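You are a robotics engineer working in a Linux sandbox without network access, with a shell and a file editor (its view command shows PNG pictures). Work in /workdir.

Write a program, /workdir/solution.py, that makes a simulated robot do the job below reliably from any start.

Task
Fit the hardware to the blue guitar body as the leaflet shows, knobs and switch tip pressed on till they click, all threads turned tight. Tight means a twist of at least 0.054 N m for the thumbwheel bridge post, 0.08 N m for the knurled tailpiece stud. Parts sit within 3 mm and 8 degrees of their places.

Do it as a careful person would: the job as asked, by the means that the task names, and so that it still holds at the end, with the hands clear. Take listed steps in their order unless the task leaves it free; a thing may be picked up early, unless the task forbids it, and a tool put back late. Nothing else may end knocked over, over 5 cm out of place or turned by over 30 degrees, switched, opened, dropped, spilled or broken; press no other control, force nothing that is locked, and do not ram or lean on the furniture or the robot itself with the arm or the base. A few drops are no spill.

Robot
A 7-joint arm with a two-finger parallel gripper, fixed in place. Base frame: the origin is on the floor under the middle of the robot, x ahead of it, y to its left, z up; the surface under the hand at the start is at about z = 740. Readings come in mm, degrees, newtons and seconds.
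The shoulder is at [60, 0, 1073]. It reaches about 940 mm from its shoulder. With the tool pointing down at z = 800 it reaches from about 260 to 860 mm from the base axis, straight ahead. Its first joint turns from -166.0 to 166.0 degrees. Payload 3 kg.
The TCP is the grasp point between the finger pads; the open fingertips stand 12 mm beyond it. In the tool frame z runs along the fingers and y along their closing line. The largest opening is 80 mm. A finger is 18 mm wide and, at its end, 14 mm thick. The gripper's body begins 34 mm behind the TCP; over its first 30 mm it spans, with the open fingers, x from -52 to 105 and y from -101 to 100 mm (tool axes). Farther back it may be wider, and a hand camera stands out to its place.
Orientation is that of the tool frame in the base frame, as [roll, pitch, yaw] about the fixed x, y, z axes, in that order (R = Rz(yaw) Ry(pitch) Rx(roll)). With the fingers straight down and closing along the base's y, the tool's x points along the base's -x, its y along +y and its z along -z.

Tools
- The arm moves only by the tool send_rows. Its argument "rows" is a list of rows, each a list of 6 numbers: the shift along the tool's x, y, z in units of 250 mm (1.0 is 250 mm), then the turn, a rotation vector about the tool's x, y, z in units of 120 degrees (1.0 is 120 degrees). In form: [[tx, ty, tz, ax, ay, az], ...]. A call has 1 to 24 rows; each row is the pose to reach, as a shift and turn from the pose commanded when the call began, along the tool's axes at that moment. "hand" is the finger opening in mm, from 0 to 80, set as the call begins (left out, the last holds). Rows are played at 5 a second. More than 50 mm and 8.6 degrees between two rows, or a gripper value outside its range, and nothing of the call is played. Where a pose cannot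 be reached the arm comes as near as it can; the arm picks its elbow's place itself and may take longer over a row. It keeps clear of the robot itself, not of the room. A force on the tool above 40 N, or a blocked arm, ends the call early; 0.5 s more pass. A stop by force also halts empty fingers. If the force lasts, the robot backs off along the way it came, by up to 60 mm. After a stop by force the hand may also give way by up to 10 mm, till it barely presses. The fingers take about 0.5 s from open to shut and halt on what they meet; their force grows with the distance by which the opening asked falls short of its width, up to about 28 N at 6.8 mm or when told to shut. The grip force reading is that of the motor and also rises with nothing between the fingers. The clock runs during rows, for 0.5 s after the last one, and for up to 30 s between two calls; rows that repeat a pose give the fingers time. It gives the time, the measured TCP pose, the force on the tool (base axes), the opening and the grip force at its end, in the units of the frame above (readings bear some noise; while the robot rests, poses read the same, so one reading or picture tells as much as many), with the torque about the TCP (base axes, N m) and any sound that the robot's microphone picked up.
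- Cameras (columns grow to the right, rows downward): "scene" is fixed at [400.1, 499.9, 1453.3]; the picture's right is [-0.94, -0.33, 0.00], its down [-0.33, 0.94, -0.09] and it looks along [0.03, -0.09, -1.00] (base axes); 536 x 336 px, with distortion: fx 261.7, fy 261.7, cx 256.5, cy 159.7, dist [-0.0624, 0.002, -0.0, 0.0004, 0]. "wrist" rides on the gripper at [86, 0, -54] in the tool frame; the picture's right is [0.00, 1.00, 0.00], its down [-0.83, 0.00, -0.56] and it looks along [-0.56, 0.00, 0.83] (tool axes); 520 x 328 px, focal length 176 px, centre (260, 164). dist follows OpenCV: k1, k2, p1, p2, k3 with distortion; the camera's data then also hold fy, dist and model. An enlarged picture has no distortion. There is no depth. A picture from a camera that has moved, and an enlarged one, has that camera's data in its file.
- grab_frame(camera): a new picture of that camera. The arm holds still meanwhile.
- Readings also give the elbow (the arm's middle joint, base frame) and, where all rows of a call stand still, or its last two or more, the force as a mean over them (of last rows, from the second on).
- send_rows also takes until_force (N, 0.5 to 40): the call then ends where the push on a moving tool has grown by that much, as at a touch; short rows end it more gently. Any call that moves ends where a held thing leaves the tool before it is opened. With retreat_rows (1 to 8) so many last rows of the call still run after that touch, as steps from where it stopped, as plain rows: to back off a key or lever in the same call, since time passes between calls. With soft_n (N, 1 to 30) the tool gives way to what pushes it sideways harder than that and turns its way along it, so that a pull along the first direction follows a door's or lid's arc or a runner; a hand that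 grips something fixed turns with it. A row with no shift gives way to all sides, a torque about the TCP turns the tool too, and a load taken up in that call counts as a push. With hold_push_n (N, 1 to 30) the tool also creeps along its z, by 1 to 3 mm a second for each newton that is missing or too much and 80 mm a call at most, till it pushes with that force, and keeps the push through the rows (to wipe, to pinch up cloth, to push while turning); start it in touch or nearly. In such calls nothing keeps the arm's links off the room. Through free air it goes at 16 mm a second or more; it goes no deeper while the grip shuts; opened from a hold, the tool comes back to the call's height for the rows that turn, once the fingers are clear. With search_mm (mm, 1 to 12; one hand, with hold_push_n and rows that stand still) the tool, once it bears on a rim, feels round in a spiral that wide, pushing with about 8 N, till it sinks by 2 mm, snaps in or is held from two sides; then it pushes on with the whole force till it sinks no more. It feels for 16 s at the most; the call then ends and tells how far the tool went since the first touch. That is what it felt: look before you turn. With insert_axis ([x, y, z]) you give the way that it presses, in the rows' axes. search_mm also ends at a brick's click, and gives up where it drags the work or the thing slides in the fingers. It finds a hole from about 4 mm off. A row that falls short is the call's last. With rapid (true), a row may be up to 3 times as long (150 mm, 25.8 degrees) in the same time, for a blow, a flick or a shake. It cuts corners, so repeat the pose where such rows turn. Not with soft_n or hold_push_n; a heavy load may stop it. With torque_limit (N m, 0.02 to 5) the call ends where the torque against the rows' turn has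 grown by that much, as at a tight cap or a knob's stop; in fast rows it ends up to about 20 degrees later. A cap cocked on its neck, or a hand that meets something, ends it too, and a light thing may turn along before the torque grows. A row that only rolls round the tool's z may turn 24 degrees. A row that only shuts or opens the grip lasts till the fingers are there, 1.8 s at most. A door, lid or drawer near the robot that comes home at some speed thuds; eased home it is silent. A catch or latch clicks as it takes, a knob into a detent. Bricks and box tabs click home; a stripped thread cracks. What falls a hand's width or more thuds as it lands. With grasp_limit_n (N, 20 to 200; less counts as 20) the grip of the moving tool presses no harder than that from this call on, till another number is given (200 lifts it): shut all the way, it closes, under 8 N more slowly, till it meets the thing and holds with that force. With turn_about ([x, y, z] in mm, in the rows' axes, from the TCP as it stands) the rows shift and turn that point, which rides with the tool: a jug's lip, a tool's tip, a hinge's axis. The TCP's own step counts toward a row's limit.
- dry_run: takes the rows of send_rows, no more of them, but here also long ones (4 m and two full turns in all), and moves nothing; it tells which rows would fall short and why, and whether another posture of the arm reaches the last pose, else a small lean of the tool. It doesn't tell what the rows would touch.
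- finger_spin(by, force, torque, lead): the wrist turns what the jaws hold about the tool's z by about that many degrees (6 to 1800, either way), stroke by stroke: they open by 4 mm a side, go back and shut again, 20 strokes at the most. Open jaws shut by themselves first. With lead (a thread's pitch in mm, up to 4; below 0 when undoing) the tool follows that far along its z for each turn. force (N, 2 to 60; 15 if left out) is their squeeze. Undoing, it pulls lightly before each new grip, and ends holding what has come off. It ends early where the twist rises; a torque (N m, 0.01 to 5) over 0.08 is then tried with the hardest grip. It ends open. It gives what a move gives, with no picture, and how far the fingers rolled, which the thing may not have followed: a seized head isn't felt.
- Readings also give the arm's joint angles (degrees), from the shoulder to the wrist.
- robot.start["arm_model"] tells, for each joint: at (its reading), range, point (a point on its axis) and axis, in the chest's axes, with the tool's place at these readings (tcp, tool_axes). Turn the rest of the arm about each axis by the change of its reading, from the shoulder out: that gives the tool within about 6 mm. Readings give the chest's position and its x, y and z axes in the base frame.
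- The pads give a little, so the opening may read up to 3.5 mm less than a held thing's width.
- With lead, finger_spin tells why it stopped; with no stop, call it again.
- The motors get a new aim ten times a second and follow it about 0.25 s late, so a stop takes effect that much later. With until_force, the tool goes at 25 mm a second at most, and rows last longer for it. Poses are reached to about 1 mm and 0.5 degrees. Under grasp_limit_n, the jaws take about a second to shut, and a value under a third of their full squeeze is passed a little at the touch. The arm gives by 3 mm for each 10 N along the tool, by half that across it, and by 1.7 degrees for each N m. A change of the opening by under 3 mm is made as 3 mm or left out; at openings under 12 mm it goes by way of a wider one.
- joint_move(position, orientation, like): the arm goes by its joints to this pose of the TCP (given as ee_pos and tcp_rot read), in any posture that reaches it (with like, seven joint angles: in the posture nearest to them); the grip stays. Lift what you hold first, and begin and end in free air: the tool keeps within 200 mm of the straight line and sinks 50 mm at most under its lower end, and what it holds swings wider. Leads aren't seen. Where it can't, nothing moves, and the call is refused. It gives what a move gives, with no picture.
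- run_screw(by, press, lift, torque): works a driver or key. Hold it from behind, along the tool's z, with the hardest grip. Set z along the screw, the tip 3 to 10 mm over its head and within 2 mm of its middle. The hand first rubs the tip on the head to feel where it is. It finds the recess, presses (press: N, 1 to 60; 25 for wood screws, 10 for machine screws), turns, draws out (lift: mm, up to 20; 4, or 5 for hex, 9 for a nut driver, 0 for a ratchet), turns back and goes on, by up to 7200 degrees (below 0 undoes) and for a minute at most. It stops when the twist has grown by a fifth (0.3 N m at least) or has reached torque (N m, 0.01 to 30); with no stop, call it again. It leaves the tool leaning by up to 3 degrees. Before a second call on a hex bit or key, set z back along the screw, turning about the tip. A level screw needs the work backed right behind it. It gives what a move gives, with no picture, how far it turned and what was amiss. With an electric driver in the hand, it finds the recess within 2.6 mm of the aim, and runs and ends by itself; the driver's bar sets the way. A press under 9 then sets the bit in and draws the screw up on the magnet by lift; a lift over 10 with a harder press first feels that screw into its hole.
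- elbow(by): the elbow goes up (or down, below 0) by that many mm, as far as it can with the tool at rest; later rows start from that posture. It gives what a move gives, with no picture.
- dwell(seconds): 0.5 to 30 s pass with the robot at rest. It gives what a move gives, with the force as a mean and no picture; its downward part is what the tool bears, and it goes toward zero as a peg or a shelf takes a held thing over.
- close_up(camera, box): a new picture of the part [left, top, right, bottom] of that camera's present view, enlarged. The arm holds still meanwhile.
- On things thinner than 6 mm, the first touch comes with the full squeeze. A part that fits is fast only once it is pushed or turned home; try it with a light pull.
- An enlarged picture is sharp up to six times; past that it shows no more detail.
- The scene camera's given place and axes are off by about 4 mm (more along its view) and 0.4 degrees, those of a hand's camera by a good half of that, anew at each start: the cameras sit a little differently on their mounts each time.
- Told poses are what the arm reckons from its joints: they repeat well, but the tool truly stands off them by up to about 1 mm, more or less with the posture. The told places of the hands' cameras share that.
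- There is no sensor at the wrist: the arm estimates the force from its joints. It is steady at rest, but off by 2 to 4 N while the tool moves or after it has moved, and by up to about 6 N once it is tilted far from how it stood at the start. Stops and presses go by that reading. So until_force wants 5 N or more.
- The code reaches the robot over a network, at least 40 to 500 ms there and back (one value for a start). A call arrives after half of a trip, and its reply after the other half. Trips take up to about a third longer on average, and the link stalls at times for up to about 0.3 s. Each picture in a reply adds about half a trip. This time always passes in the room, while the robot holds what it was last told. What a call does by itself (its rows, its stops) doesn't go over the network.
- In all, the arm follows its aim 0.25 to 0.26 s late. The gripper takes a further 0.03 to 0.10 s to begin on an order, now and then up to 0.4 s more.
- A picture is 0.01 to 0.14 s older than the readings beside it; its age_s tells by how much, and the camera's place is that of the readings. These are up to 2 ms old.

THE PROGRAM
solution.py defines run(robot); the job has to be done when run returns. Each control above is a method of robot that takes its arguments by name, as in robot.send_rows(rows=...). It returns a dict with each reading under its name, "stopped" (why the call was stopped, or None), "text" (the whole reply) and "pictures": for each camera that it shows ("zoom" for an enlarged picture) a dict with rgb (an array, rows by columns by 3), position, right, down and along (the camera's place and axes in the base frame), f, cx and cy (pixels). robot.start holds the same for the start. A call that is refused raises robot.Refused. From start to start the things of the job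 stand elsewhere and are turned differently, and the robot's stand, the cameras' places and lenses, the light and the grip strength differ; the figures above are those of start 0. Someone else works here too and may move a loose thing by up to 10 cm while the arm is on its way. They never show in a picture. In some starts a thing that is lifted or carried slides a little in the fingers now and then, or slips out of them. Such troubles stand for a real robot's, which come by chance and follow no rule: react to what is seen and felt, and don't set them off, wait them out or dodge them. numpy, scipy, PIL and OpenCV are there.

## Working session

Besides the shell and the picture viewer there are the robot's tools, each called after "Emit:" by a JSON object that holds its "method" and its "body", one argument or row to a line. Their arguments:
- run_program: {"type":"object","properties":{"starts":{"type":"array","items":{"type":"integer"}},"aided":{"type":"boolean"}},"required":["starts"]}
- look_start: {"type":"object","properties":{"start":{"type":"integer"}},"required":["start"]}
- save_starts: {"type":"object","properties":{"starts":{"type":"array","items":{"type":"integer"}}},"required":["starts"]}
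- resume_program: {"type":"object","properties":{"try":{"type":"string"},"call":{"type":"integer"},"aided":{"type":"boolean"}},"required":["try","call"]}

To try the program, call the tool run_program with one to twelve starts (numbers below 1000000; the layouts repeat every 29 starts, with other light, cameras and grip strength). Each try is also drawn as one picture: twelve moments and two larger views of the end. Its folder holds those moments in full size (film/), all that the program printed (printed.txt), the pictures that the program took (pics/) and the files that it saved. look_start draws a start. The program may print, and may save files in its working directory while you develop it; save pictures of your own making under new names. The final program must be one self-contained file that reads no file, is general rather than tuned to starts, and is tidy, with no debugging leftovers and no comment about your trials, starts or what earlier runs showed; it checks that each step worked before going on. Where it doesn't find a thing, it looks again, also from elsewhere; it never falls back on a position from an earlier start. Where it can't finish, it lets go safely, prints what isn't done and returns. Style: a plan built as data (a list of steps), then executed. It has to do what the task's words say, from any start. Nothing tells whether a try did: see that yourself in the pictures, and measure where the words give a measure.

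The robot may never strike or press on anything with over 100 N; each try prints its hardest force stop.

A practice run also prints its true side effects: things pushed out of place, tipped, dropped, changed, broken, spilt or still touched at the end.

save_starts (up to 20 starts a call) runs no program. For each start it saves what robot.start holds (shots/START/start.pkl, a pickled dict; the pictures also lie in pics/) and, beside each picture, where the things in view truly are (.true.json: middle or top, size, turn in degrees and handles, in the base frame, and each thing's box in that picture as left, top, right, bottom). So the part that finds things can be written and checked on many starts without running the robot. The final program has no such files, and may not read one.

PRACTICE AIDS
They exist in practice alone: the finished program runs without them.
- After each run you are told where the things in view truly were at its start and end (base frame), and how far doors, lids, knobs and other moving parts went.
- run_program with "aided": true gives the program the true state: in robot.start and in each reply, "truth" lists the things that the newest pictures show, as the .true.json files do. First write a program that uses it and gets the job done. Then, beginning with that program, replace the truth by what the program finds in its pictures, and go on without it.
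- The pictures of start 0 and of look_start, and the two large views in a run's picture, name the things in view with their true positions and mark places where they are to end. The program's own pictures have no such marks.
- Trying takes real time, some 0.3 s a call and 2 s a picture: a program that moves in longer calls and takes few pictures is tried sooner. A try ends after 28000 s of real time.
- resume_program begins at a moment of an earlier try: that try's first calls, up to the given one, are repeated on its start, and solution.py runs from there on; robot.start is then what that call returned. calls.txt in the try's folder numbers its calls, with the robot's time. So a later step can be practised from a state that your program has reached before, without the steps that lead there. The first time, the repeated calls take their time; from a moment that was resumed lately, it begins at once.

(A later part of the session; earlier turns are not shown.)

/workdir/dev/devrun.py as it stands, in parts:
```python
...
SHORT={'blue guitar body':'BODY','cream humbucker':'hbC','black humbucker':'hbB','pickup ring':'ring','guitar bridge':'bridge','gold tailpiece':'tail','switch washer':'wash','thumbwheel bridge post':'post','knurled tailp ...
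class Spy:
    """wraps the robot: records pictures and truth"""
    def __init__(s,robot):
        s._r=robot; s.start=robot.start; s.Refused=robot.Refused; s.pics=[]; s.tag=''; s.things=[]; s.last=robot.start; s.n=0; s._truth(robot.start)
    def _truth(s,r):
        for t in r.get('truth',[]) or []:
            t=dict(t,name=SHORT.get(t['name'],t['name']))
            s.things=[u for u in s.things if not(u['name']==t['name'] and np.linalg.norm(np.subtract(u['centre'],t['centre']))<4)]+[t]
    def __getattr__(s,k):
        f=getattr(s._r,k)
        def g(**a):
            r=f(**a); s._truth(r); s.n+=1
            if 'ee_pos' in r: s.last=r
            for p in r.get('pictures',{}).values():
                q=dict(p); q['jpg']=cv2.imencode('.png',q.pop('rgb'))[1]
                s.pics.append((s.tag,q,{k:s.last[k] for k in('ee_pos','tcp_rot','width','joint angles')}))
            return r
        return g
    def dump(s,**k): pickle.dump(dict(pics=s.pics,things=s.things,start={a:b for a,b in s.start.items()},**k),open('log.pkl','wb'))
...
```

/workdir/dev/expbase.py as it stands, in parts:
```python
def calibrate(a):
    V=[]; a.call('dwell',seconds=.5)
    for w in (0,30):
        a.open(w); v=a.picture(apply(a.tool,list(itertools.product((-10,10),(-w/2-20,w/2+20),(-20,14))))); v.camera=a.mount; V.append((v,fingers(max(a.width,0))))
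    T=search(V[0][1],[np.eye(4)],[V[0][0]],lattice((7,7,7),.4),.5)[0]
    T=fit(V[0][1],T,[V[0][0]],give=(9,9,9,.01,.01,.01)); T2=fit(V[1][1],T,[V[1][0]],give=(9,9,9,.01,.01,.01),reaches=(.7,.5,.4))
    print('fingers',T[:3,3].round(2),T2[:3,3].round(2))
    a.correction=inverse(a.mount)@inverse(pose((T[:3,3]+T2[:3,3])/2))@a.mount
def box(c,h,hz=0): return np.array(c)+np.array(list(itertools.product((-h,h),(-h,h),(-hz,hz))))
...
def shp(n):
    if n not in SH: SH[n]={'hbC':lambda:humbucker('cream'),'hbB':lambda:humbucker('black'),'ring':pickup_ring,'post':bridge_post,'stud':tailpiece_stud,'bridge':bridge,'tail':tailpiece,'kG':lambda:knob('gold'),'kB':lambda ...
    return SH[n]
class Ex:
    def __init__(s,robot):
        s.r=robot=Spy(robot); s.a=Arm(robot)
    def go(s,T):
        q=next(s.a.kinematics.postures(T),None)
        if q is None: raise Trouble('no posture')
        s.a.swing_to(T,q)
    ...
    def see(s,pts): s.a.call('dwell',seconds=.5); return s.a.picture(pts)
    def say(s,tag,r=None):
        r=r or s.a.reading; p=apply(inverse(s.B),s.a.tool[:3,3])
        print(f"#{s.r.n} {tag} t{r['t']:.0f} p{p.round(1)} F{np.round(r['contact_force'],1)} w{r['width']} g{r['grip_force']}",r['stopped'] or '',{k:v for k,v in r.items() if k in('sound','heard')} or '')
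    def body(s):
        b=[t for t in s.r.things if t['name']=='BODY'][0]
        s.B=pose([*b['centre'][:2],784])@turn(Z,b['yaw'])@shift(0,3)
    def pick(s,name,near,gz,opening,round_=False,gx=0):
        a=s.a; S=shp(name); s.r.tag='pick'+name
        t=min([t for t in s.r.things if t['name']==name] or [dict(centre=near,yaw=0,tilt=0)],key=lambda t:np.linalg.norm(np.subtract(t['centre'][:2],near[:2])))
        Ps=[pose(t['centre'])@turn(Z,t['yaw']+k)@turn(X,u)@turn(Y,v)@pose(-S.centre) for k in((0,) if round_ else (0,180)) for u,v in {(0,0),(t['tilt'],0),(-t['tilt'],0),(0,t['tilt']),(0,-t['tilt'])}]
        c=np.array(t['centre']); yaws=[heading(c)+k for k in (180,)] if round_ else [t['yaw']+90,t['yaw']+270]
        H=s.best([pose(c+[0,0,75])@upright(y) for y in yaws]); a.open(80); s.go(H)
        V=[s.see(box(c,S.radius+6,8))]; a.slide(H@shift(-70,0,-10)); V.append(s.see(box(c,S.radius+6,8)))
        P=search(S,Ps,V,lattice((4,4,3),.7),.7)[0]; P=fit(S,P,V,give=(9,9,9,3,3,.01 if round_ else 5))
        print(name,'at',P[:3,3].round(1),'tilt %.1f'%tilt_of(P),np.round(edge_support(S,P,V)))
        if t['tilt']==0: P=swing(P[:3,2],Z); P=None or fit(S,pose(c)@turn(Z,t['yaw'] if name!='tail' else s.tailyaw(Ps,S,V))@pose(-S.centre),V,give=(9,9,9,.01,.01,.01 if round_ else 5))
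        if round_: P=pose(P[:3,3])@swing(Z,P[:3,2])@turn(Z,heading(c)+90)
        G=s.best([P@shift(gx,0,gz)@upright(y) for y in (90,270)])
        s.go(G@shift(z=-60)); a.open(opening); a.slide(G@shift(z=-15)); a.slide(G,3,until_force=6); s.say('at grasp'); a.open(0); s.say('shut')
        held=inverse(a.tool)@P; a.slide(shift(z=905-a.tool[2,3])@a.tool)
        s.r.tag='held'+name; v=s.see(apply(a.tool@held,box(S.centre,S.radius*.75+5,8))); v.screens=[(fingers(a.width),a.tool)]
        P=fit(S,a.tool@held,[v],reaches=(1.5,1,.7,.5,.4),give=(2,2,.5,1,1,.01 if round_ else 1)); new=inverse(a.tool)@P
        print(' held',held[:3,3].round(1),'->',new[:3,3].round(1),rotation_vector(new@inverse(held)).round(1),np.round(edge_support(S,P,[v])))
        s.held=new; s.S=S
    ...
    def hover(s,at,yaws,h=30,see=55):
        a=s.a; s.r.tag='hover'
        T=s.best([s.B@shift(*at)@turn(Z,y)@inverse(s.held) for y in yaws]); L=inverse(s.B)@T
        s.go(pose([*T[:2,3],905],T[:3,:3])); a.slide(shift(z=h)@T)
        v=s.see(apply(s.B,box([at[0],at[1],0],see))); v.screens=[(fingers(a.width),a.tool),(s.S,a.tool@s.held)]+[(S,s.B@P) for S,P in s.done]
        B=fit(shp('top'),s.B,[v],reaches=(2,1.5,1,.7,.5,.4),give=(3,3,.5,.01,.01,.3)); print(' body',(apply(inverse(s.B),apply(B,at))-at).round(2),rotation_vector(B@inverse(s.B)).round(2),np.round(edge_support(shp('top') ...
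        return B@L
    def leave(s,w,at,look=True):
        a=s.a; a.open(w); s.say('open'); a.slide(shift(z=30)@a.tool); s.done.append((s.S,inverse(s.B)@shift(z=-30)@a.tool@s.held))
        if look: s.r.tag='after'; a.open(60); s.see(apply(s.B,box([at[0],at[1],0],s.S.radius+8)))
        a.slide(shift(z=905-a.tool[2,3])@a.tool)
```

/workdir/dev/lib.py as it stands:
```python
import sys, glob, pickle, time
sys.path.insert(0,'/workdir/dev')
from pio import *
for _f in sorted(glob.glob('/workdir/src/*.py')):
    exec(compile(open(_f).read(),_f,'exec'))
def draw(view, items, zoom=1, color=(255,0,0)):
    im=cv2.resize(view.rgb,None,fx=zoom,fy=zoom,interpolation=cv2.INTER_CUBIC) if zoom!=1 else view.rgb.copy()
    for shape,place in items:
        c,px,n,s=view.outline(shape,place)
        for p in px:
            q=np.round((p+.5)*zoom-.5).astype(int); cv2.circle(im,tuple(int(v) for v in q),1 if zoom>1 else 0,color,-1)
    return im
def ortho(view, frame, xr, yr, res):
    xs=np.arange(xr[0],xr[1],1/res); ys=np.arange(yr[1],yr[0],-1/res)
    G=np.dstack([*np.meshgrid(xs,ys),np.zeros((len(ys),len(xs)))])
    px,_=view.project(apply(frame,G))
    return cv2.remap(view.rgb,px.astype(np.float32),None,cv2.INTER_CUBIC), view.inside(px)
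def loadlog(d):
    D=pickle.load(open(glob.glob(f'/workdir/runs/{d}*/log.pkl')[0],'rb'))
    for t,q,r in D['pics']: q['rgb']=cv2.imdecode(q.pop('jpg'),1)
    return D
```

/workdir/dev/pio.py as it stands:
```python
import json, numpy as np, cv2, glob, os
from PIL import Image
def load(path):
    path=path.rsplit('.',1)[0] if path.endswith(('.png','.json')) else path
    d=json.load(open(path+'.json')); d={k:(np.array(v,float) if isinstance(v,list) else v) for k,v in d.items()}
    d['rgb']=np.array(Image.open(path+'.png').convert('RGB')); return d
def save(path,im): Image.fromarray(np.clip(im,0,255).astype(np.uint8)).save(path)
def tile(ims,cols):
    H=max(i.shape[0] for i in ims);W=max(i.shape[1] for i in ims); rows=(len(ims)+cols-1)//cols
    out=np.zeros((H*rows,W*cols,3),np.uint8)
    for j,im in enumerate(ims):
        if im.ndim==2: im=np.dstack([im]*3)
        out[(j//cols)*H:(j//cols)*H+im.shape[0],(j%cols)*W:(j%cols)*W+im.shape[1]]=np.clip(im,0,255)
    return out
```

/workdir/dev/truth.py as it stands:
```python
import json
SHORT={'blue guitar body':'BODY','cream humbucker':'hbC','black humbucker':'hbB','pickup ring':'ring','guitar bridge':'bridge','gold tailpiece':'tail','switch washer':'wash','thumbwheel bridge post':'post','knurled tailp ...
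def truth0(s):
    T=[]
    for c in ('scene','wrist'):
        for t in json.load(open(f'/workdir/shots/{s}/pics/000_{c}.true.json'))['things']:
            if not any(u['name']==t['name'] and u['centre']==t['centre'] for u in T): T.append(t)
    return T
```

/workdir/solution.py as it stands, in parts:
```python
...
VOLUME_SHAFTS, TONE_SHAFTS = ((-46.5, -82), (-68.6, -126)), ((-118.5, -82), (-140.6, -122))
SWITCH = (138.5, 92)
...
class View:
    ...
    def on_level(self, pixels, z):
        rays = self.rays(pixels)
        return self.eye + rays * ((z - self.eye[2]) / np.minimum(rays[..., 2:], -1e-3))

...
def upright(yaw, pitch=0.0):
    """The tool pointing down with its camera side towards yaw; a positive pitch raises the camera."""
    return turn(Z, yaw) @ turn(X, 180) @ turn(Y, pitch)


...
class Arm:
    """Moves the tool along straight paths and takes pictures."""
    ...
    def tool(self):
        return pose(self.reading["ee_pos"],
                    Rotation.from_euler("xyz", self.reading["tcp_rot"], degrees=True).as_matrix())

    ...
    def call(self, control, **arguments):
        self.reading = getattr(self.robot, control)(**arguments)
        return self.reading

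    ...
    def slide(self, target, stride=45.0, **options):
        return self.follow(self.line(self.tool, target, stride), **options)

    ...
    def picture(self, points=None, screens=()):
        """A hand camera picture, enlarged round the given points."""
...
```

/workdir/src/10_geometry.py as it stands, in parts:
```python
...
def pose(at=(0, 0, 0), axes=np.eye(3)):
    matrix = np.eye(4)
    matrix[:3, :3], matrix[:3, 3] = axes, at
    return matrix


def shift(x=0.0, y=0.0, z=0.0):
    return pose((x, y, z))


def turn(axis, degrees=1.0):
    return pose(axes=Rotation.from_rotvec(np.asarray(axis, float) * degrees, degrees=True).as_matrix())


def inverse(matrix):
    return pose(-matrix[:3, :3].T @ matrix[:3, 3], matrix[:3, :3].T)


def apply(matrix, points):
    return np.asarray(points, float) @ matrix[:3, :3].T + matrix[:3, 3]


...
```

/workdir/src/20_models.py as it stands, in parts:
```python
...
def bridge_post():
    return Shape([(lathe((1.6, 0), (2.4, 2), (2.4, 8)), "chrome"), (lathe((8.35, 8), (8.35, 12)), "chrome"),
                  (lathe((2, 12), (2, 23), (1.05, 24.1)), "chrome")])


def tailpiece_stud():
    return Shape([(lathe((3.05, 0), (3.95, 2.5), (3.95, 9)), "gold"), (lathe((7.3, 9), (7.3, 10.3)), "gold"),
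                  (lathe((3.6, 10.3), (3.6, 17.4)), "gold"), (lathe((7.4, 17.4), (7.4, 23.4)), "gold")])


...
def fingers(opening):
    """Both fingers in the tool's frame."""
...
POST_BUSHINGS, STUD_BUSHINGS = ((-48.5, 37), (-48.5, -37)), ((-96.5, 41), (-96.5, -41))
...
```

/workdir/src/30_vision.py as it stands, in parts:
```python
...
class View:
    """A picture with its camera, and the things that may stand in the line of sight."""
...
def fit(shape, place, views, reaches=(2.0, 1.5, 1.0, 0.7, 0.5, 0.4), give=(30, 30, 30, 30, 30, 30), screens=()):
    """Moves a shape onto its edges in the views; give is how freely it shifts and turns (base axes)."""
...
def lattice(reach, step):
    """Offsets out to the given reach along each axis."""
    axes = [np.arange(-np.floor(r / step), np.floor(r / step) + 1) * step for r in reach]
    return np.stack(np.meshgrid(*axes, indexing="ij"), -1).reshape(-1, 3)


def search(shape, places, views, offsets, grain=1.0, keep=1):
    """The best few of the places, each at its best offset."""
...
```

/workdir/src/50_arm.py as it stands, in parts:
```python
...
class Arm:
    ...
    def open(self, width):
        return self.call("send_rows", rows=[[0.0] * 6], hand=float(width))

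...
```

```bash
cd /workdir && head -62 runs/010_start0/printed.txt | cut -c1-230; sed -n '100,150p' runs/010_start0/calls.txt | cut -c1-260
```

```text
fingers [-2.58  0.04  4.64] [-2.3   0.09  4.48]
B [458.8  381.25 784.08]
hbB at [708.4 112.4 750.1] tilt 0.2 [ 782. 1356.]
#23 at grasp t27 p[366.1 -21.   -3.1] F[-1.1  1.   1. ] w53.9 g0.0  
#24 shut t29 p[366.2 -20.9  -2.9] F[-1.1  1.1  1.1] w38.1 g28.0  
 held [ 0.1  0.4 31. ] -> [-0.8  0.7 31.4] [-0.9  0.3 -0. ] [380. 648.]
 body [0.33 0.08 0.19] [ 0.    0.   -0.08] [178. 217.]
#33 down t42 p[-6.4 -0.  14. ] F[-0.6 -0.1  3.6] w38.1 g27.9  
#34 open t43 p[-6.4  0.1 14. ] F[0.8 0.5 0.5] w48.1 g0.2  
hbC at [637.6 145.5 750.6] tilt 0.6 [ 744. 1351.]
#50 at grasp t62 p[292.2 -45.8  -1.5] F[1.9 0.2 0.9] w54.0 g0.1  
#51 shut t64 p[292.3 -45.8  -1.4] F[ 1.8 -2.8  3.8] w37.8 g27.7  
 held [-0.1 -0.1 32.1] -> [-0.9 -0.1 32.8] [-0.8  0.2  0. ] [348. 629.]
 body [ 0.18 -0.47  0.23] [ 0.   -0.    0.11] [ 85. 109.]
#60 down t77 p[88.1 -0.3 15.6] F[-0.2  1.3  0.8] w37.8 g27.7 stopped in row 12: the force on the tool changed by as much as was asked; the commanded pose now lies on the row's line, as far along as the tool got 
#61 open t78 p[87.7 -1.1 15.8] F[-0.4  1.9  0.4] w47.9 g0.0  
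ring at [718.8 226.7 749.1] tilt 0.2 [ 879. 1457.]
#77 at grasp t97 p[294.1  69.  -23.2] F[ 1.   0.2 -0.5] w61.8 g0.0  
#78 shut t99 p[294.2  69.2 -22.8] F[-0.8  0.1 -0.3] w48.1 g28.1  
 held [-0.5  0.2 12.9] -> [-0.8 -0.  12.8] [-0.2 -0.2  0. ] [516. 719.]
 body [-0.01  0.86 -0.29] [-0.    0.   -0.23] [151. 173.]
#87 down t112 p[-6.4 -0.5 12.6] F[ 0.1 -0.3  1.1] w48.1 g28.0 stopped in row 8: the force on the tool changed by as much as was asked; the commanded pose now lies on the row's line, as far along as the tool got 
#88 open t113 p[-6.8 -1.3 12.3] F[ 1.8  1.8 -0.1] w57.1 g0.0  
ring at [814.1 161.7 748.2] tilt 9.7 [1099. 1406.]
#104 at grasp t133 p[409.8  89.6 -22.4] F[-0.7  0.9  0. ] w61.9 g0.0  
#105 shut t135 p[409.9  89.6 -22.3] F[-0.7  0.9  0.2] w48.1 g27.9  
 held [-0.  -0.3 13.9] -> [-0.8  0.3 13.2] [-1.4 -1.   0.8] [487. 719.]
 body [-0.03  0.17 -0.03] [ 0.   -0.    0.05] [54. 58.]
#114 down t147 p[88.9 -1.1 22.6] F[-1.2  1.4  0.7] w0.0 g21.0 stopped in row 4: the force on the tool changed by as much as was asked; the commanded pose now lies on the row's line, as far along as the tool got 
#115 open t148 p[88.9 -0.7 22.2] F[-0.6  1.1  0.2] w56.9 g0.2  
stud at [230.6 646.7 749.8] tilt 0.4 [179. 247.]
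#131 at grasp t168 p[-349.8   31.3   -9.9] F[0.5 1.9 1. ] w30.3 g0.1  
#132 shut t169 p[-349.7   31.4   -9.8] F[0.3 1.7 1.4] w13.9 g28.2  
 held [ 0.4 -0.5 24.4] -> [ 0.3 -0.6 24.5] [ 1.2  0.5 -0. ] [102. 150.]
 body [-0.25 -0.33 -0.08] [-0.  0. -0.] [ 82. 106.]
#141 down t180 p[-96.5  40.8  24.3] F[ 0.  -2.   1.2] w13.9 g28.0 stopped in row 5: the force on the tool changed by as much as was asked; the commanded pose now lies on the row's line, as far along as the tool got 
#142 push t182 p[-96.5  40.9  24.3] F[-0.8 -3.4  5.1] w13.9 g28.2  
#143 spin t208 p[-97.   40.6  23. ] F[1.8 1.  0. ] w24.1 g0.0  
t: 208.5
 [-0.07, 0.0, -0.09]
#146 spin t238 p[-96.7  41.1  22.6] F[ 1.3 -1.2  0.9] w24.1 g0.1  
t: 237.5
 [0.16, 0.09, -0.03]
#149 spin t266 p[-96.7  40.9  21.1] F[ 0.4  0.7 -0.2] w24.1 g0.0  
t: 266.1
 [-0.04, -0.18, -0.02]
#152 spin t295 p[-96.8  40.6  20.6] F[0.  1.4 0.8] w24.1 g0.0  
t: 294.7
 [-0.08, -0.03, -0.13]
#155 open t298 p[-96.8  40.6  20.6] F[0.1 1.4 0.8] w30.1 g0.0  
post at [171.  455.2 741.1] tilt 0.4 [177. 224.]
#171 at grasp t316 p[-257.9 -146.3  -23.1] F[0.6 2.1 1.1] w30.0 g0.0 stopped in row 6: the force on the tool changed by as much as was asked; the commanded pose now lies on the row's line, as far along as the tool got 
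#172 shut t318 p[-258.3 -147.3  -23. ] F[-0.8  1.4  0.3] w15.4 g27.6  
 held [-0.2 -0.1 20. ] -> [ 0.7 -0.1 20.2] [-0.2  0.1  0. ] [ 85. 111.]
 body [-0.01  0.16 -0.03] [-0.  0. -0.] [40. 47.]
#181 down t329 p[-48.6  37.2  20.5] F[ 0.5 -1.5 -0.8] w15.4 g27.6 stopped in row 6: the force on the tool changed by as much as was asked; the commanded pose now lies on the row's line, as far along as the tool got 
#182 push t331 p[-48.6  37.3  19.3] F[-2.  -2.3  5.3] w15.4 g27.6  
#183 spin t388 p[-48.6  36.6  20.1] F[-1.1  1.5  1.6] w3.1 g27.7 the force on the tool passed its limit at 40 N (the readings are from after the stop); the commanded pose is now the measured one 
t: 388.0
 [-0.19, 0.0, 0.02]
#186 spin t415 p[-48.2  36.5  19.7] F[-0.1 -0.3  0.4] w10.3 g0.1  
t: 415.4
100 127.3 s close_up
101 129.1 s joint_move
102 130.3 s send_rows
103 131.4 s send_rows
104 133.2 s send_rows
105 135.0 s send_rows
106 136.6 s send_rows
107 137.8 s dwell
108 138.1 s close_up
109 141.2 s joint_move
110 142.6 s send_rows
111 143.9 s dwell
112 144.2 s close_up
113 145.4 s send_rows
114 147.1 s send_rows
115 148.5 s send_rows
116 149.5 s send_rows
117 150.5 s send_rows
118 151.8 s dwell
119 152.1 s close_up
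120 153.4 s send_rows
121 154.6 s send_rows
122 157.1 s joint_move
123 158.4 s dwell
124 158.7 s close_up
125 160.1 s send_rows
126 161.3 s dwell
127 161.6 s close_up
128 163.4 s joint_move
129 164.7 s send_rows
130 165.9 s send_rows
131 167.7 s send_rows
132 168.8 s send_rows
133 170.2 s send_rows
134 171.6 s dwell
135 171.9 s close_up
136 173.8 s joint_move
137 175.1 s send_rows
138 176.4 s dwell
139 176.7 s close_up
140 177.8 s send_rows
141 179.7 s send_rows
142 181.8 s send_rows
143 208.5 s finger_spin
144 209.8 s dwell
145 210.2 s close_up
146 237.5 s finger_spin
147 238.8 s dwell
148 239.1 s close_up
149 266.1 s finger_spin
150 267.4 s dwell
```

View /workdir/runs/010_start0/film.png

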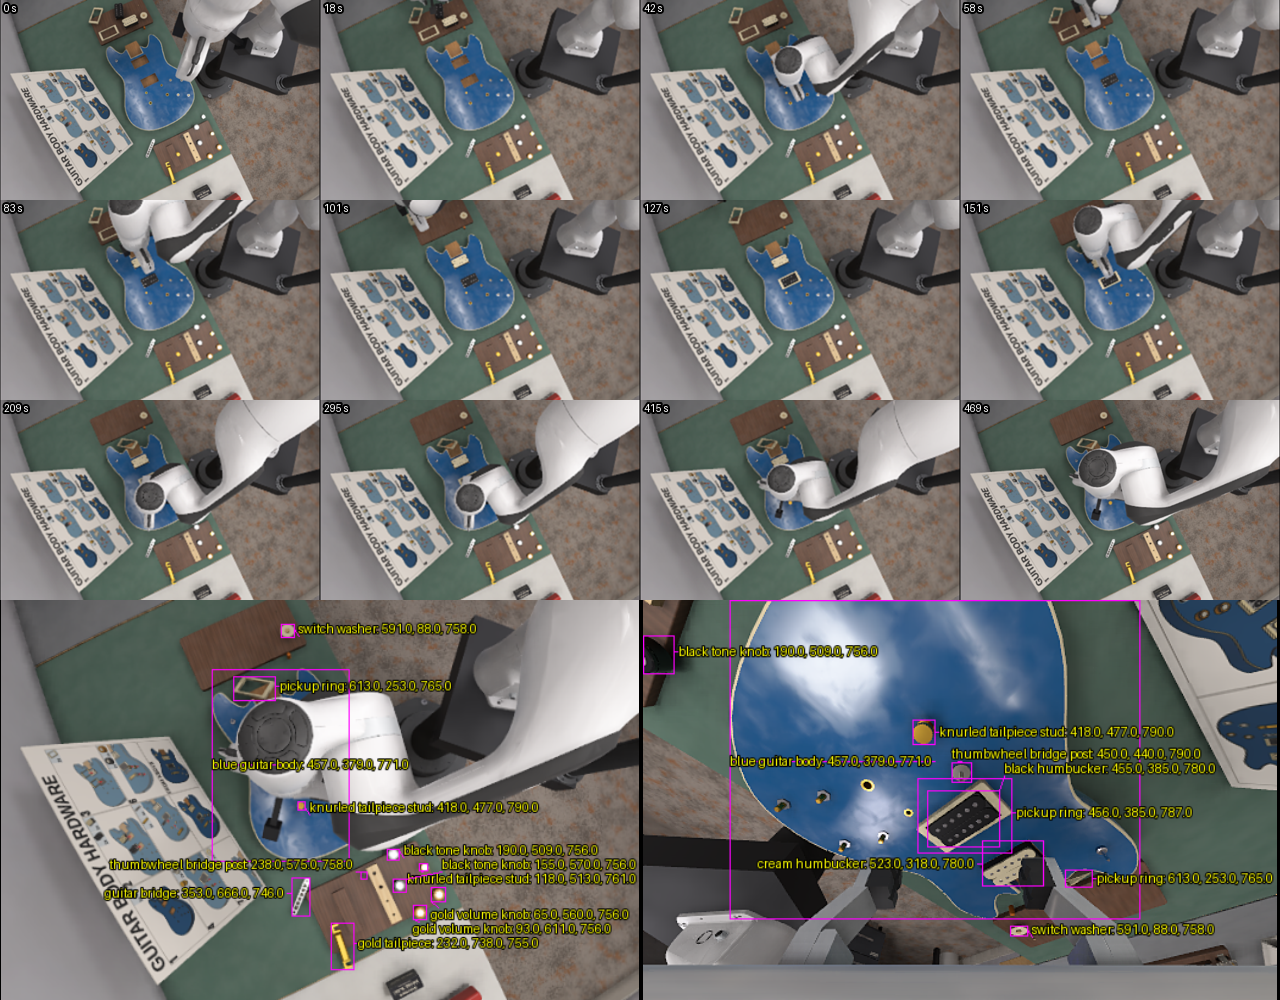

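```bash
cd /workdir && cat > /tmp/a.py <<'E'
exec(open('/workdir/dev/lib.py').read())
D=loadlog('010'); B=D['B']; ims=[]
k=0
for t,q,r in D['pics']:
    if t=='spin':
        v=View(q,D['corr']); S,xy=(tailpiece_stud(),STUD_BUSHINGS[0]) if k<4 else (bridge_post(),POST_BUSHINGS[0]); k+=1
        T=pose(r['ee_pos'],Rotation.from_euler('xyz',r['tcp_rot'],degrees=True).as_matrix()); v.screens=[(fingers(r['width']),T)]
        P=search(S,[B@shift(*xy,-4)],[v],lattice((.5,.5,6),.25),.4)[0]; P=fit(S,P,[v],give=(.3,.3,3,.01,.01,.01),reaches=(.6,.5,.4))
        print(apply(inverse(B),P[:3,3]).round(2),r['tcp_rot'],r['joint angles'][6]); ims.append(draw(v,[(S,P)])[:,90:430])
save('/tmp/o.png',tile(ims,4))
E
python3 /tmp/a.py
```

```text
[-96.35  40.76  -1.98] [179.3, 0.5, -164.0] 36.0
[-96.53  40.95  -3.21] [179.5, 0.7, -164.2] 36.4
[-96.39  40.8   -4.3 ] [180.0, 0.9, -164.6] 36.9
[-96.63  40.96  -5.76] [-179.9, 0.6, -164.5] 36.8
[-48.53  36.98  -3.92] [179.6, -0.1, 94.6] 119.1
[-48.19  36.65  -4.89] [-179.9, -0.1, 94.4] 118.8
[-48.29  36.88  -5.4 ] [-179.9, 0.1, 94.1] 119.0
[-48.82  37.35  -5.26] [-179.9, -0.1, 94.3] 119.9
```

View /tmp/o.png

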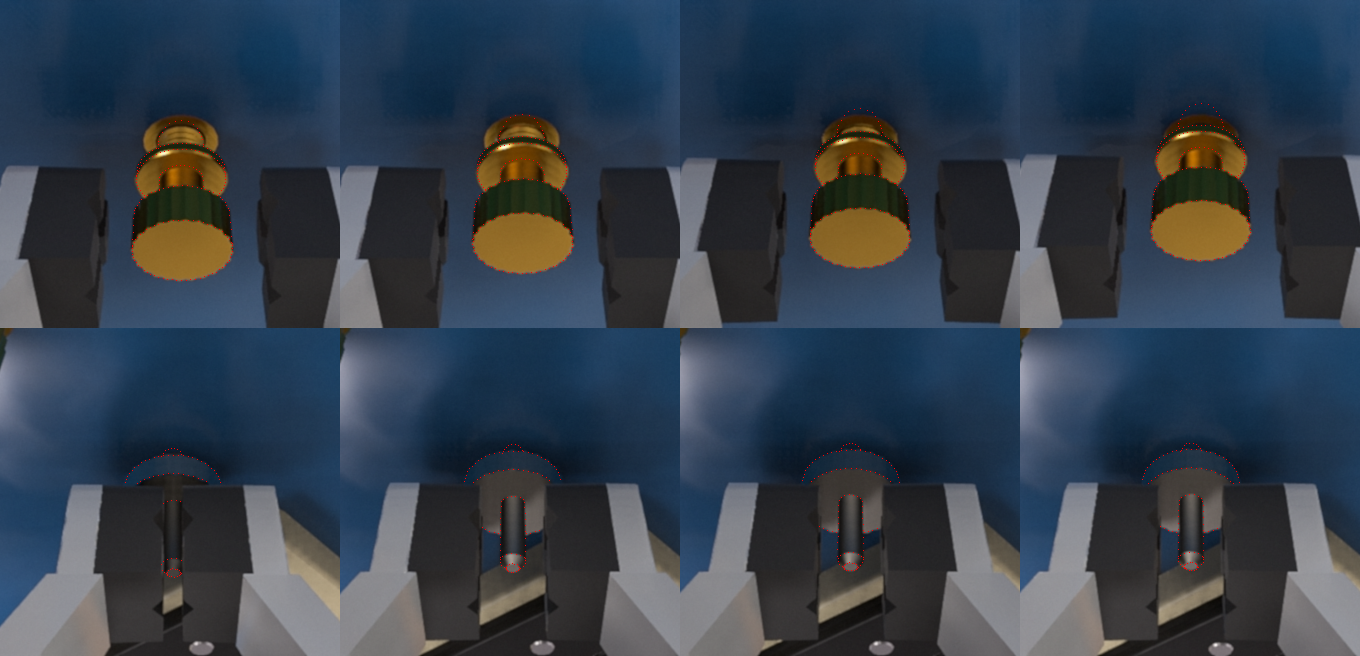

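```bash
cd /workdir
python3 - <<'E'
exec(open('dev/truth.py').read())
import numpy as np
for s in range(20):
    T=truth0(s); print(s,' '.join(f"{SHORT[t['name']]}{t['tilt']}/{np.hypot(*t['centre'][:2])/10:.0f}" for t in sorted(T,key=lambda t:t['name']) if SHORT.get(t['name']) in('post','stud','bridge','tail','kG','kB','tip','wash')))
import pickle
print(pickle.load(open('shots/0/start.pkl','rb'))['arm_model']['range'])
E
```

```text
0 kB0/54 kB0/59 tail0/77 kG0/56 kG0/62 bridge0/75 stud0/69 stud0/53 wash0/60 post0/49 post49/62
1 kB0/62 kB0/55 tail0/75 kG0/66 kG0/68 bridge0/64 stud0/76 stud0/82 wash0/54 post0/61 post120/81
2 kB85/47 kB29/72 tail9/79 kG0/56 kG0/59 bridge9/66 stud180/56 stud0/56 wash0/52 post0/59 post0/69
3 kB0/72 kB0/59 tail18/71 kG0/49 kG0/52 bridge18/65 stud0/56 stud0/52 wash0/49 post0/61 post0/63
4 kB0/57 kB0/70 tail8/78 kG0/75 kG0/67 bridge8/67 stud0/76 stud0/49 wash0/60 post0/62 post0/54
5 kB26/52 kB0/58 tail0/80 kG0/62 kG85/50 bridge0/70 stud0/72 stud0/70 wash0/60 post0/59
6 kB24/66 kB0/70 tail8/78 kG0/59 kG0/57 bridge8/76 stud0/62 stud0/80 wash0/70 post0/52 post0/58
7 kB0/52 kB0/66 tail0/67 kG0/53 kG25/44 bridge8/59 stud0/50 stud0/76 wash0/48 post0/71 post0/57
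8 kB27/58 kB0/63 tail8/82 kG85/70 kG23/63 bridge11/76 stud0/59 stud0/72 wash0/64 post0/66 post0/79
9 kB85/43 kB0/53 tail0/63 kG0/49 kG27/47 bridge0/56 stud0/50 stud0/73 wash0/62 post0/66 post0/64
10 kB0/53 kB0/67 tail13/70 kG0/55 kG0/49 bridge30/61 stud0/73 stud0/65 wash0/49 post0/67 post0/59
11 kB23/43 kB0/56 tail0/64 kG0/47 kG0/69 bridge12/68 tip0/66 wash0/51
12 kB0/48 kB0/42 tail0/61 kG49/70 kG0/55 bridge0/60 stud0/44 stud0/46 wash0/44 post0/52 post0/55
13 kB37/66 kB0/51 tail0/72 kG0/54 kG0/67 bridge0/59 stud0/51 stud180/45 wash0/48 post0/69 post120/74
14 kB0/51 kB0/65 tail18/71 kG0/54 kG0/47 bridge0/58 stud0/51 stud0/43 wash0/47 post0/69 post0/59
15 kB0/54 kB0/50 tail0/64 kG0/52 kG0/79 bridge9/62 tip89/63 wash0/49
16 kB0/42 kB0/48 tail16/63 kG0/49 kG0/55 bridge1/55 stud90/66 stud0/68 wash0/45 post0/45
17 kB0/46 kB27/47 tail14/63 kG0/44 kG0/54 bridge0/68 stud0/52 stud0/75 wash0/59 post0/70 post0/74
18 kB0/68 kB31/64 tail8/83 kG0/63 kG0/72 bridge0/81 stud0/72 stud0/68 wash0/61 post0/74 post90/69
19 kB0/67 kB0/53 tail0/49 kG0/58 kG0/63 bridge8/72 stud0/65 stud0/74 wash0/53 post49/70 post120/56
[[-164.0, 164.0], [-99.0, 99.0], [-164.0, 164.0], [6.0, 174.0], [-164.0, 164.0], [-33.0, 179.0], [-209.0, 119.0]]
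```

```bash
cd /workdir && python3 - <<'E'
s=open('dev/devrun.py').read()
s=s.replace("""            if 'ee_pos' in r: s.last=r
""","""            if 'ee_pos' in r: s.last=r
            odd=[l for l in r['text'].split('\\n') if l.split(':')[0] not in USUAL and not l.startswith(('stopped in row','picture')) and l.strip()]
            if odd and k not in('close_up','grab_frame') and s.loud: print(f'   [{s.n} {k}]',' | '.join(odd)[:420])
""").replace("class Spy:\n","USUAL={'t','ee_pos','tcp_rot','contact_force','torque','width','grip_force','joint angles','elbow','chest position','chest axes',\"joints allow a turn about the tool's z of\"}\nclass Spy:\n    loud=True\n")
open('dev/devrun.py','w').write(s)
s=open('dev/expbase.py').read()
s=s.replace("or [dict(centre=near,yaw=0,tilt=0)],key=lambda t:np.linalg.norm(np.subtract(t['centre'][:2],near[:2])))","or [dict(centre=near,yaw=0,tilt=0)],key=lambda t:t['tilt']+1000*(t['centre'][2]>780)+100*any(t['centre']==u for u in s.used)); s.used.append(t['centre'])")
s=s.replace("s.a=Arm(robot)","s.a=Arm(robot); s.used=[]").replace("r['stopped'] or '',{k:v for k,v in r.items() if k in('sound','heard')} or '')","(r['stopped'] or '')[:50])")
s=s.replace("s.say('at grasp'); ","")
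open('dev/expbase.py','w').write(s)
E
cat > dev/exp3.py <<'E'
def run(robot):
    e=Ex(robot); a=e.a; e.body(); e.done=[]
    def yaw(nm,xy):
        c=apply(e.B,[*xy,0]); v=a.picture(box(c,22,8)); t=min([t for t in a.reading.get('truth',[])+e.r.things[::-1] if SHORT.get(t['name'],t['name'])==nm],key=lambda t:np.linalg.norm(np.subtract(t['centre'][:2],c[:2]))); print('   truth',t['centre'],t['yaw'],t['tilt'],t['foot_top_z'])
    try:
        e.go(e.B@shift(-40,0,120)@upright(270)); calibrate(a); a.open(80)
        V=[e.see(apply(e.B,box([-20,0,0],90)))]; a.slide(a.tool@shift(-80,0,0)); V.append(e.see(apply(e.B,box([-20,0,0],90))))
        e.B=fit(shp('top'),e.B,V,reaches=(4,3,2,1,.5,.4),give=(9,9,9,.01,.01,3)); print('B',e.B[:3,3].round(2))
        for nm,xy,gz,lead,tq in (('stud',STUD_BUSHINGS[0],24,1.25,.11),('stud',STUD_BUSHINGS[1],24,1.25,.2),('post',POST_BUSHINGS[0],25.5,.4,.07),('post',POST_BUSHINGS[1],25.5,.4,.1)):
            e.pick(nm,None,gz,26,True); at=np.array([*xy,0.]); T=e.hover(at,range(0,360,30),h=20,see=25)
            a.slide(shift(z=3)@T); a.slide(shift(z=-10)@T,1,until_force=6); e.say('down')
            r=a.call('send_rows',rows=[[0.]*6]*6,hold_push_n=6); e.say('push'); e.r.tag='spin'
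            for k in range(3):
                t0=a.reading['t']; r=a.call('finger_spin',by=1800,force=20,torque=tq,lead=lead); e.say('spin'); yaw(nm,xy)
                if k==1 and r['t']-t0<100: 
                    r=a.call('finger_spin',by=90,force=60,torque=tq,lead=lead); e.say('again'); yaw(nm,xy); break
            e.leave(30,at)
        e.pick('bridge',None,16,30); at=np.array([-48.5,0,4.]); T=e.hover(at,(0,180),h=30)
        a.slide(shift(z=15)@T); a.slide(shift(z=-3)@T,1.5,until_force=6); e.say('down'); e.leave(20,at)
        e.pick('tail',None,14.5,34); at=np.array([-116,0,.6]); T=e.hover(at,(0,),h=30)
        a.slide(shift(z=4)@T); a.slide(T,1.5,until_force=6); e.say('down'); a.slide(e.B@shift(24)@inverse(e.B)@T,2,until_force=6); e.say('slid'); e.leave(25,at+[20,0,0])
        for nm,xy in(('kG',VOLUME_SHAFTS[0]),('kB',TONE_SHAFTS[0])):
            e.pick(nm,None,14.5,38,True); at=np.array([*xy,2.]); T=e.hover(at,range(0,360,30),h=30,see=25)
            a.slide(shift(z=13)@T); a.slide(shift(z=-2)@T,1.5,until_force=6); e.say('down')
            for f in(10,16,24): a.call('send_rows',rows=[[0.]*6]*8,hold_push_n=f); e.say('push')
            e.leave(33,at)
        e.pick('wash',None,10.5,48,True); at=np.array([*SWITCH,2.]); T=e.hover(at,range(0,360,30),h=35,see=25)
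        a.slide(shift(z=18)@T); a.slide(shift(z=-2)@T,1.5,until_force=6); e.say('down'); e.leave(41,at)
        w=np.array(e.used[-1]); yw=[t for t in e.r.things if t['name']=='BODY'][0]['yaw']; F=pose([*w[:2],749])@turn(Z,yw)@shift(30,108)
        a.open(80); e.go(F@shift(0,-90,260)@upright(yw+90,34)); v=a.picture(); h=cv2.cvtColor(v.rgb,cv2.COLOR_RGB2HSV).astype(float)
        m=cv2.blur((h[...,0]<14)*h[...,1]*(h[...,2]>90),(3,3)); m[250:]=0; y,x=np.unravel_index(m.argmax(),m.shape); c=v.on_level([x,y],757.5); print('tip',c.round())
        e.pick('tip',list(c),15,24,True); at=np.array([*SWITCH,6.]); T=e.hover(at,range(0,360,30),h=30,see=25)
        a.slide(shift(z=15)@T); a.slide(shift(z=-2)@T,1.5,until_force=6); e.say('down')
        for f in(10,16,24): a.call('send_rows',rows=[[0.]*6]*8,hold_push_n=f); e.say('push')
        e.leave(20,at)
    finally: e.r.dump(corr=a.correction,B=e.B); print('\n'*60)
E
cat src/*.py dev/devrun.py dev/expbase.py dev/exp3.py > solution.py
```

```text
(no output)
```

Emit:
{"method": "run_program", "body": {
  "starts": [4,14],
  "aided": true
}}

```text
start 4: the program ran to its end; ended at 950 s after 323 calls; force stops 1, the hardest at 40 N; side effects: none; picture: runs/011_start4/film.png
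truly, at the start (base frame, mm): blue guitar body middle [455.0, 390.0, 771.0], turned -47.0 degrees; cream humbucker middle [640.0, 147.0, 763.0], turned -44.0 degrees; pickup ring middle [702.0, 242.0, 752.0], turned -67.0 degrees; black humbucker middle [674.0, 93.0, 763.0], turned 148.0 degrees; pickup ring middle [819.0, 189.0, 753.0], turned -79.0 degrees; guitar bridge middle [274.0, 606.0, 761.0], turned 170.0 degrees; gold tailpiece middle [291.0, 723.0, 757.0], turned 146.0 degrees; switch washer middle [594.0, 90.0, 758.0], turned -44.0 degrees; thumbwheel bridge post middle [157.0, 598.0, 761.0], turned -92.0 degrees; knurled tailpiece stud middle [233.0, 726.0, 761.0], turned -43.0 degrees; thumbwheel bridge post middle [120.0, 530.0, 761.0], turned -35.0 degrees; knurled tailpiece stud middle [160.0, 460.0, 752.0], turned 39.0 degrees; gold volume knob middle [356.0, 661.0, 756.0], turned -107.0 degrees; black tone knob middle [181.0, 542.0, 756.0], turned -165.0 degrees; gold volume knob middle [216.0, 634.0, 756.0], turned 129.0 degrees; black tone knob middle [183.0, 672.0, 756.0], turned -44.0 degrees
truly, at the end (base frame, mm): blue guitar body middle [454.0, 389.0, 771.0], turned -46.0 degrees; cream humbucker middle [640.0, 147.0, 763.0], turned -44.0 degrees; pickup ring middle [702.0, 242.0, 752.0], turned -67.0 degrees; black humbucker middle [674.0, 93.0, 763.0], turned 148.0 degrees; pickup ring middle [819.0, 189.0, 753.0], turned -79.0 degrees; guitar bridge middle [423.0, 425.0, 796.0], turned 133.0 degrees; gold tailpiece middle [390.0, 460.0, 792.0], turned -46.0 degrees; switch washer middle [618.0, 354.0, 785.0], turned -70.0 degrees; knurled tailpiece stud middle [420.0, 489.0, 787.0], turned -99.0 degrees; knurled tailpiece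 stud middle [360.0, 432.0, 787.0], turned -18.0 degrees; gold volume knob middle [365.0, 368.0, 793.0], turned -155.0 degrees; black tone knob middle [315.0, 420.0, 793.0], turned 139.0 degrees; gold volume knob middle [216.0, 634.0, 756.0], turned 129.0 degrees; black tone knob middle [183.0, 672.0, 756.0], turned -44.0 degrees; switch tip middle [622.0, -1.0, 748.0], turned 98.0 degrees; hardware leaflet middle [691.0, 548.0, 873.0], turned -46.0 degrees
  0.    0.01] [ 97. 133.]
#284 down t899 p[138.6  92.4  11.9] F[-1.9 -0.2  2.4] w32.5 g30.0 
   [285 send_rows] mean force: [-1.09, 0.22, -1.58]
#285 open t900 p[138.5  92.4  11.9] F[-1.2  0.2 -1.5] w40.6 g0.3 
   [287 send_rows] mean force: [-2.01, 0.12, -1.31]
   [288 dwell] mean force: [-2.04, 0.09, -1.31]
   [291 send_rows] mean force: [-0.82, 1.92, -2.16]
tip [620.  -3. 758.]
   [294 send_rows] mean force: [0.38, 1.1, -2.38]
   [296 dwell] mean force: [-0.74, 1.84, -1.74]
   [299 dwell] mean force: [-1.55, -0.06, -0.58]
tip at [619.4  -4.7 748.6] tilt 2.1 [ 57. 134.]
   [302 send_rows] mean force: [0.01, 1.95, -1.61]
   [305 send_rows] mean force: [-1.06, 1.04, 0.78] | stops so far: 1, the hardest at 40 N
#305 shut t925 p[ 397.2 -152.   -15. ] F[-0.4  0.9 -0.8] w3.8 g0.0 stopped in row 1: the force on the tool passed its
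   [306 send_rows] stops so far: 1, the hardest at 40 N
   [307 dwell] mean force: [-0.92, 1.77, -1.73] | stops so far: 1, the hardest at 40 N
 held [ 0.2 -1.1 16.8] -> [ 0.6 -2.2 16.8] [-0. -0.  0.] [ 4. 29.]
   [309 joint_move] stops so far: 1, the hardest at 40 N
   [310 send_rows] stops so far: 1, the hardest at 40 N
   [311 dwell] mean force: [-0.34, 0.33, -1.97] | stops so far: 1, the hardest at 40 N
 body [-0.16 -0.03 -0.04] [-0.  0.  0.] [ 64. 113.]
   [313 send_rows] stops so far: 1, the hardest at 40 N
   [314 send_rows] stops so far: 1, the hardest at 40 N
#314 down t937 p[138.3  94.6  29.8] F[-0.5  0.4  0.4] w3.8 g0.7 stopped in row 9: the force on the tool changed by
   [315 send_rows] mean force: [-4.37, -1.82, 9.82] | stops so far: 1, the hardest at 40 N
#315 push t939 p[138.1  94.9  29.8] F[-4.9 -2.1 11.3] w4.5 g1.5 
   [316 send_rows] mean force: [-6.72, -3.39, 15.7] | stops so far: 1, the hardest at 40 N
#316 push t941 p[137.9  95.   29.6] F[-7.4 -3.7 16.9] w4.9 g3.1 
   [317 send_rows] mean force: [-8.04, -4.38, 23.14] | stops so far: 1, the hardest at 40 N
#317 push t944 p[137.9  95.   29.6] F[-7.8 -4.4 24. ] w5.2 g3.2 
   [318 send_rows] mean force: [-0.35, 1.28, -0.76] | stops so far: 1, the hardest at 40 N
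#318 open t946 p[138.1  95.8  29.3] F[-0.3  1.4 -1.1] w19.9 g0.1 
   [319 send_rows] stops so far: 1, the hardest at 40 N
   [320 send_rows] mean force: [0.08, 0.9, -1.52] | stops so far: 1, the hardest at 40 N
   [321 dwell] mean force: [0.09, 0.9, -1.53] | stops so far: 1, the hardest at 40 N
   [323 send_rows] stops so far: 1, the hardest at 40 N

start 14: the program ran to its end; ended at 838 s after 323 calls; force stops 1, the hardest at 40 N; side effects: none; picture: runs/011_start14/film.png
truly, at the start (base frame, mm): blue guitar body middle [491.0, 2.0, 771.0], turned -90.0 degrees; cream humbucker middle [443.0, -283.0, 763.0], turned -94.0 degrees; pickup ring middle [558.0, -292.0, 752.0], turned -94.0 degrees; black humbucker middle [440.0, -409.0, 760.0], turned 0.0 degrees; pickup ring middle [509.0, -362.0, 752.0], turned 100.0 degrees; guitar bridge middle [464.0, 344.0, 763.0], turned -89.0 degrees; gold tailpiece middle [600.0, 381.0, 758.0], turned 105.0 degrees; switch washer middle [370.0, -284.0, 758.0], turned -94.0 degrees; thumbwheel bridge post middle [616.0, 320.0, 761.0], turned -18.0 degrees; knurled tailpiece stud middle [436.0, 257.0, 761.0], turned 60.0 degrees; thumbwheel bridge post middle [416.0, 422.0, 752.0], turned -11.0 degrees; knurled tailpiece stud middle [346.0, 258.0, 752.0], turned -9.0 degrees; gold volume knob middle [347.0, 416.0, 747.0], turned 82.0 degrees; black tone knob middle [381.0, 332.0, 756.0], turned -1.0 degrees; gold volume knob middle [392.0, 251.0, 756.0], turned -101.0 degrees; black tone knob middle [600.0, 253.0, 756.0], turned 143.0 degrees
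truly, at the end (base frame, mm): blue guitar body middle [490.0, 2.0, 771.0], turned -90.0 degrees; cream humbucker middle [443.0, -283.0, 763.0], turned -94.0 degrees; pickup ring middle [558.0, -292.0, 752.0], turned -94.0 degrees; black humbucker middle [440.0, -409.0, 760.0], turned 0.0 degrees; pickup ring middle [509.0, -362.0, 752.0], turned 100.0 degrees; guitar bridge middle [492.0, 50.0, 794.0], turned -89.0 degrees; gold tailpiece middle [491.0, 112.0, 790.0], turned -89.0 degrees; switch washer middle [586.0, -137.0, 785.0], turned -117.0 degrees; knurled tailpiece stud middle [533.0, 98.0, 787.0], turned 6.0 degrees; thumbwheel bridge post middle [416.0, 422.0, 752.0], turned -11.0 degrees; knurled tailpiece stud middle [451.0, 97.0, 787.0], turned -75.0 degrees; gold volume knob middle [410.0, 47.0, 793.0], turned 2.0 degrees; black tone knob middle [409.0, 119.0, 793.0], turned -70.0 degrees; gold volume knob middle [392.0, 251.0, 756.0], turned -101.0 degrees; black tone knob middle [600.0, 254.0, 756.0], turned 143.0 degrees; switch tip middle [586.0, -137.0, 802.0], turned -38.0 degrees
ean force: [0.75, -0.33, 2.4] | stops so far: 1, the hardest at 40 N
   [295 joint_move] stops so far: 1, the hardest at 40 N
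   [296 dwell] mean force: [-0.87, -0.13, 1.18] | stops so far: 1, the hardest at 40 N
   [298 send_rows] stops so far: 1, the hardest at 40 N
   [299 dwell] mean force: [-0.88, -0.15, 1.02] | stops so far: 1, the hardest at 40 N
tip at [ 639.6 -288.5  740.1] tilt 0.4 [104. 134.]
   [301 joint_move] stops so far: 1, the hardest at 40 N
   [302 send_rows] mean force: [0.05, 0.31, 0.03] | stops so far: 1, the hardest at 40 N
   [303 send_rows] stops so far: 1, the hardest at 40 N
   [304 send_rows] stops so far: 1, the hardest at 40 N
   [305 send_rows] mean force: [0.05, -0.02, 1.18] | stops so far: 1, the hardest at 40 N
#305 shut t814 p[290.7 144.4 -29.2] F[ 0.  -0.1  1.2] w9.2 g27.7 
   [306 send_rows] stops so far: 1, the hardest at 40 N
   [307 dwell] mean force: [0.88, 0.73, 1.04] | stops so far: 1, the hardest at 40 N
 held [-0.2 -0.7 14.8] -> [-1.1  0.1 14.5] [-0.1  0.4  0. ] [38. 46.]
   [309 joint_move] stops so far: 1, the hardest at 40 N
   [310 send_rows] stops so far: 1, the hardest at 40 N
   [311 dwell] mean force: [0.0, 0.32, 1.65] | stops so far: 1, the hardest at 40 N
 body [-0.16  0.18  0.01] [0.   0.   0.01] [ 66. 113.]
   [313 send_rows] stops so far: 1, the hardest at 40 N
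   [314 send_rows] stops so far: 1, the hardest at 40 N
#314 down t825 p[138.2  92.   29.9] F[ 0.5 -0.4  4.1] w9.2 g28.5 stopped in row 8: the force on the tool changed by
   [315 send_rows] mean force: [1.35, -1.02, 8.4] | stops so far: 1, the hardest at 40 N
#315 push t827 p[138.2  91.8  27.8] F[ 0.9 -1.4  9. ] w9.2 g28.5 
   [316 send_rows] mean force: [-1.32, 0.2, 13.17] | heard: snap | stops so far: 1, the hardest at 40 N
#316 push t829 p[138.3  92.   22.2] F[-3.1  1.1 16.8] w9.2 g27.7 
   [317 send_rows] mean force: [-4.18, 0.84, 20.6] | stops so far: 1, the hardest at 40 N
#317 push t831 p[138.9  92.2  17.4] F[-3.5  0.  19. ] w9.2 g28.3 
   [318 send_rows] mean force: [0.64, -0.37, 0.64] | stops so far: 1, the hardest at 40 N
#318 open t833 p[138.9  92.   17.8] F[ 0.6 -0.3  0.7] w20.2 g0.1 
   [319 send_rows] stops so far: 1, the hardest at 40 N
   [320 send_rows] mean force: [-0.85, 0.26, -0.97] | stops so far: 1, the hardest at 40 N
   [321 dwell] mean force: [-0.87, 0.25, -0.93] | stops so far: 1, the hardest at 40 N
   [323 send_rows] stops so far: 1, the hardest at 40 N
```

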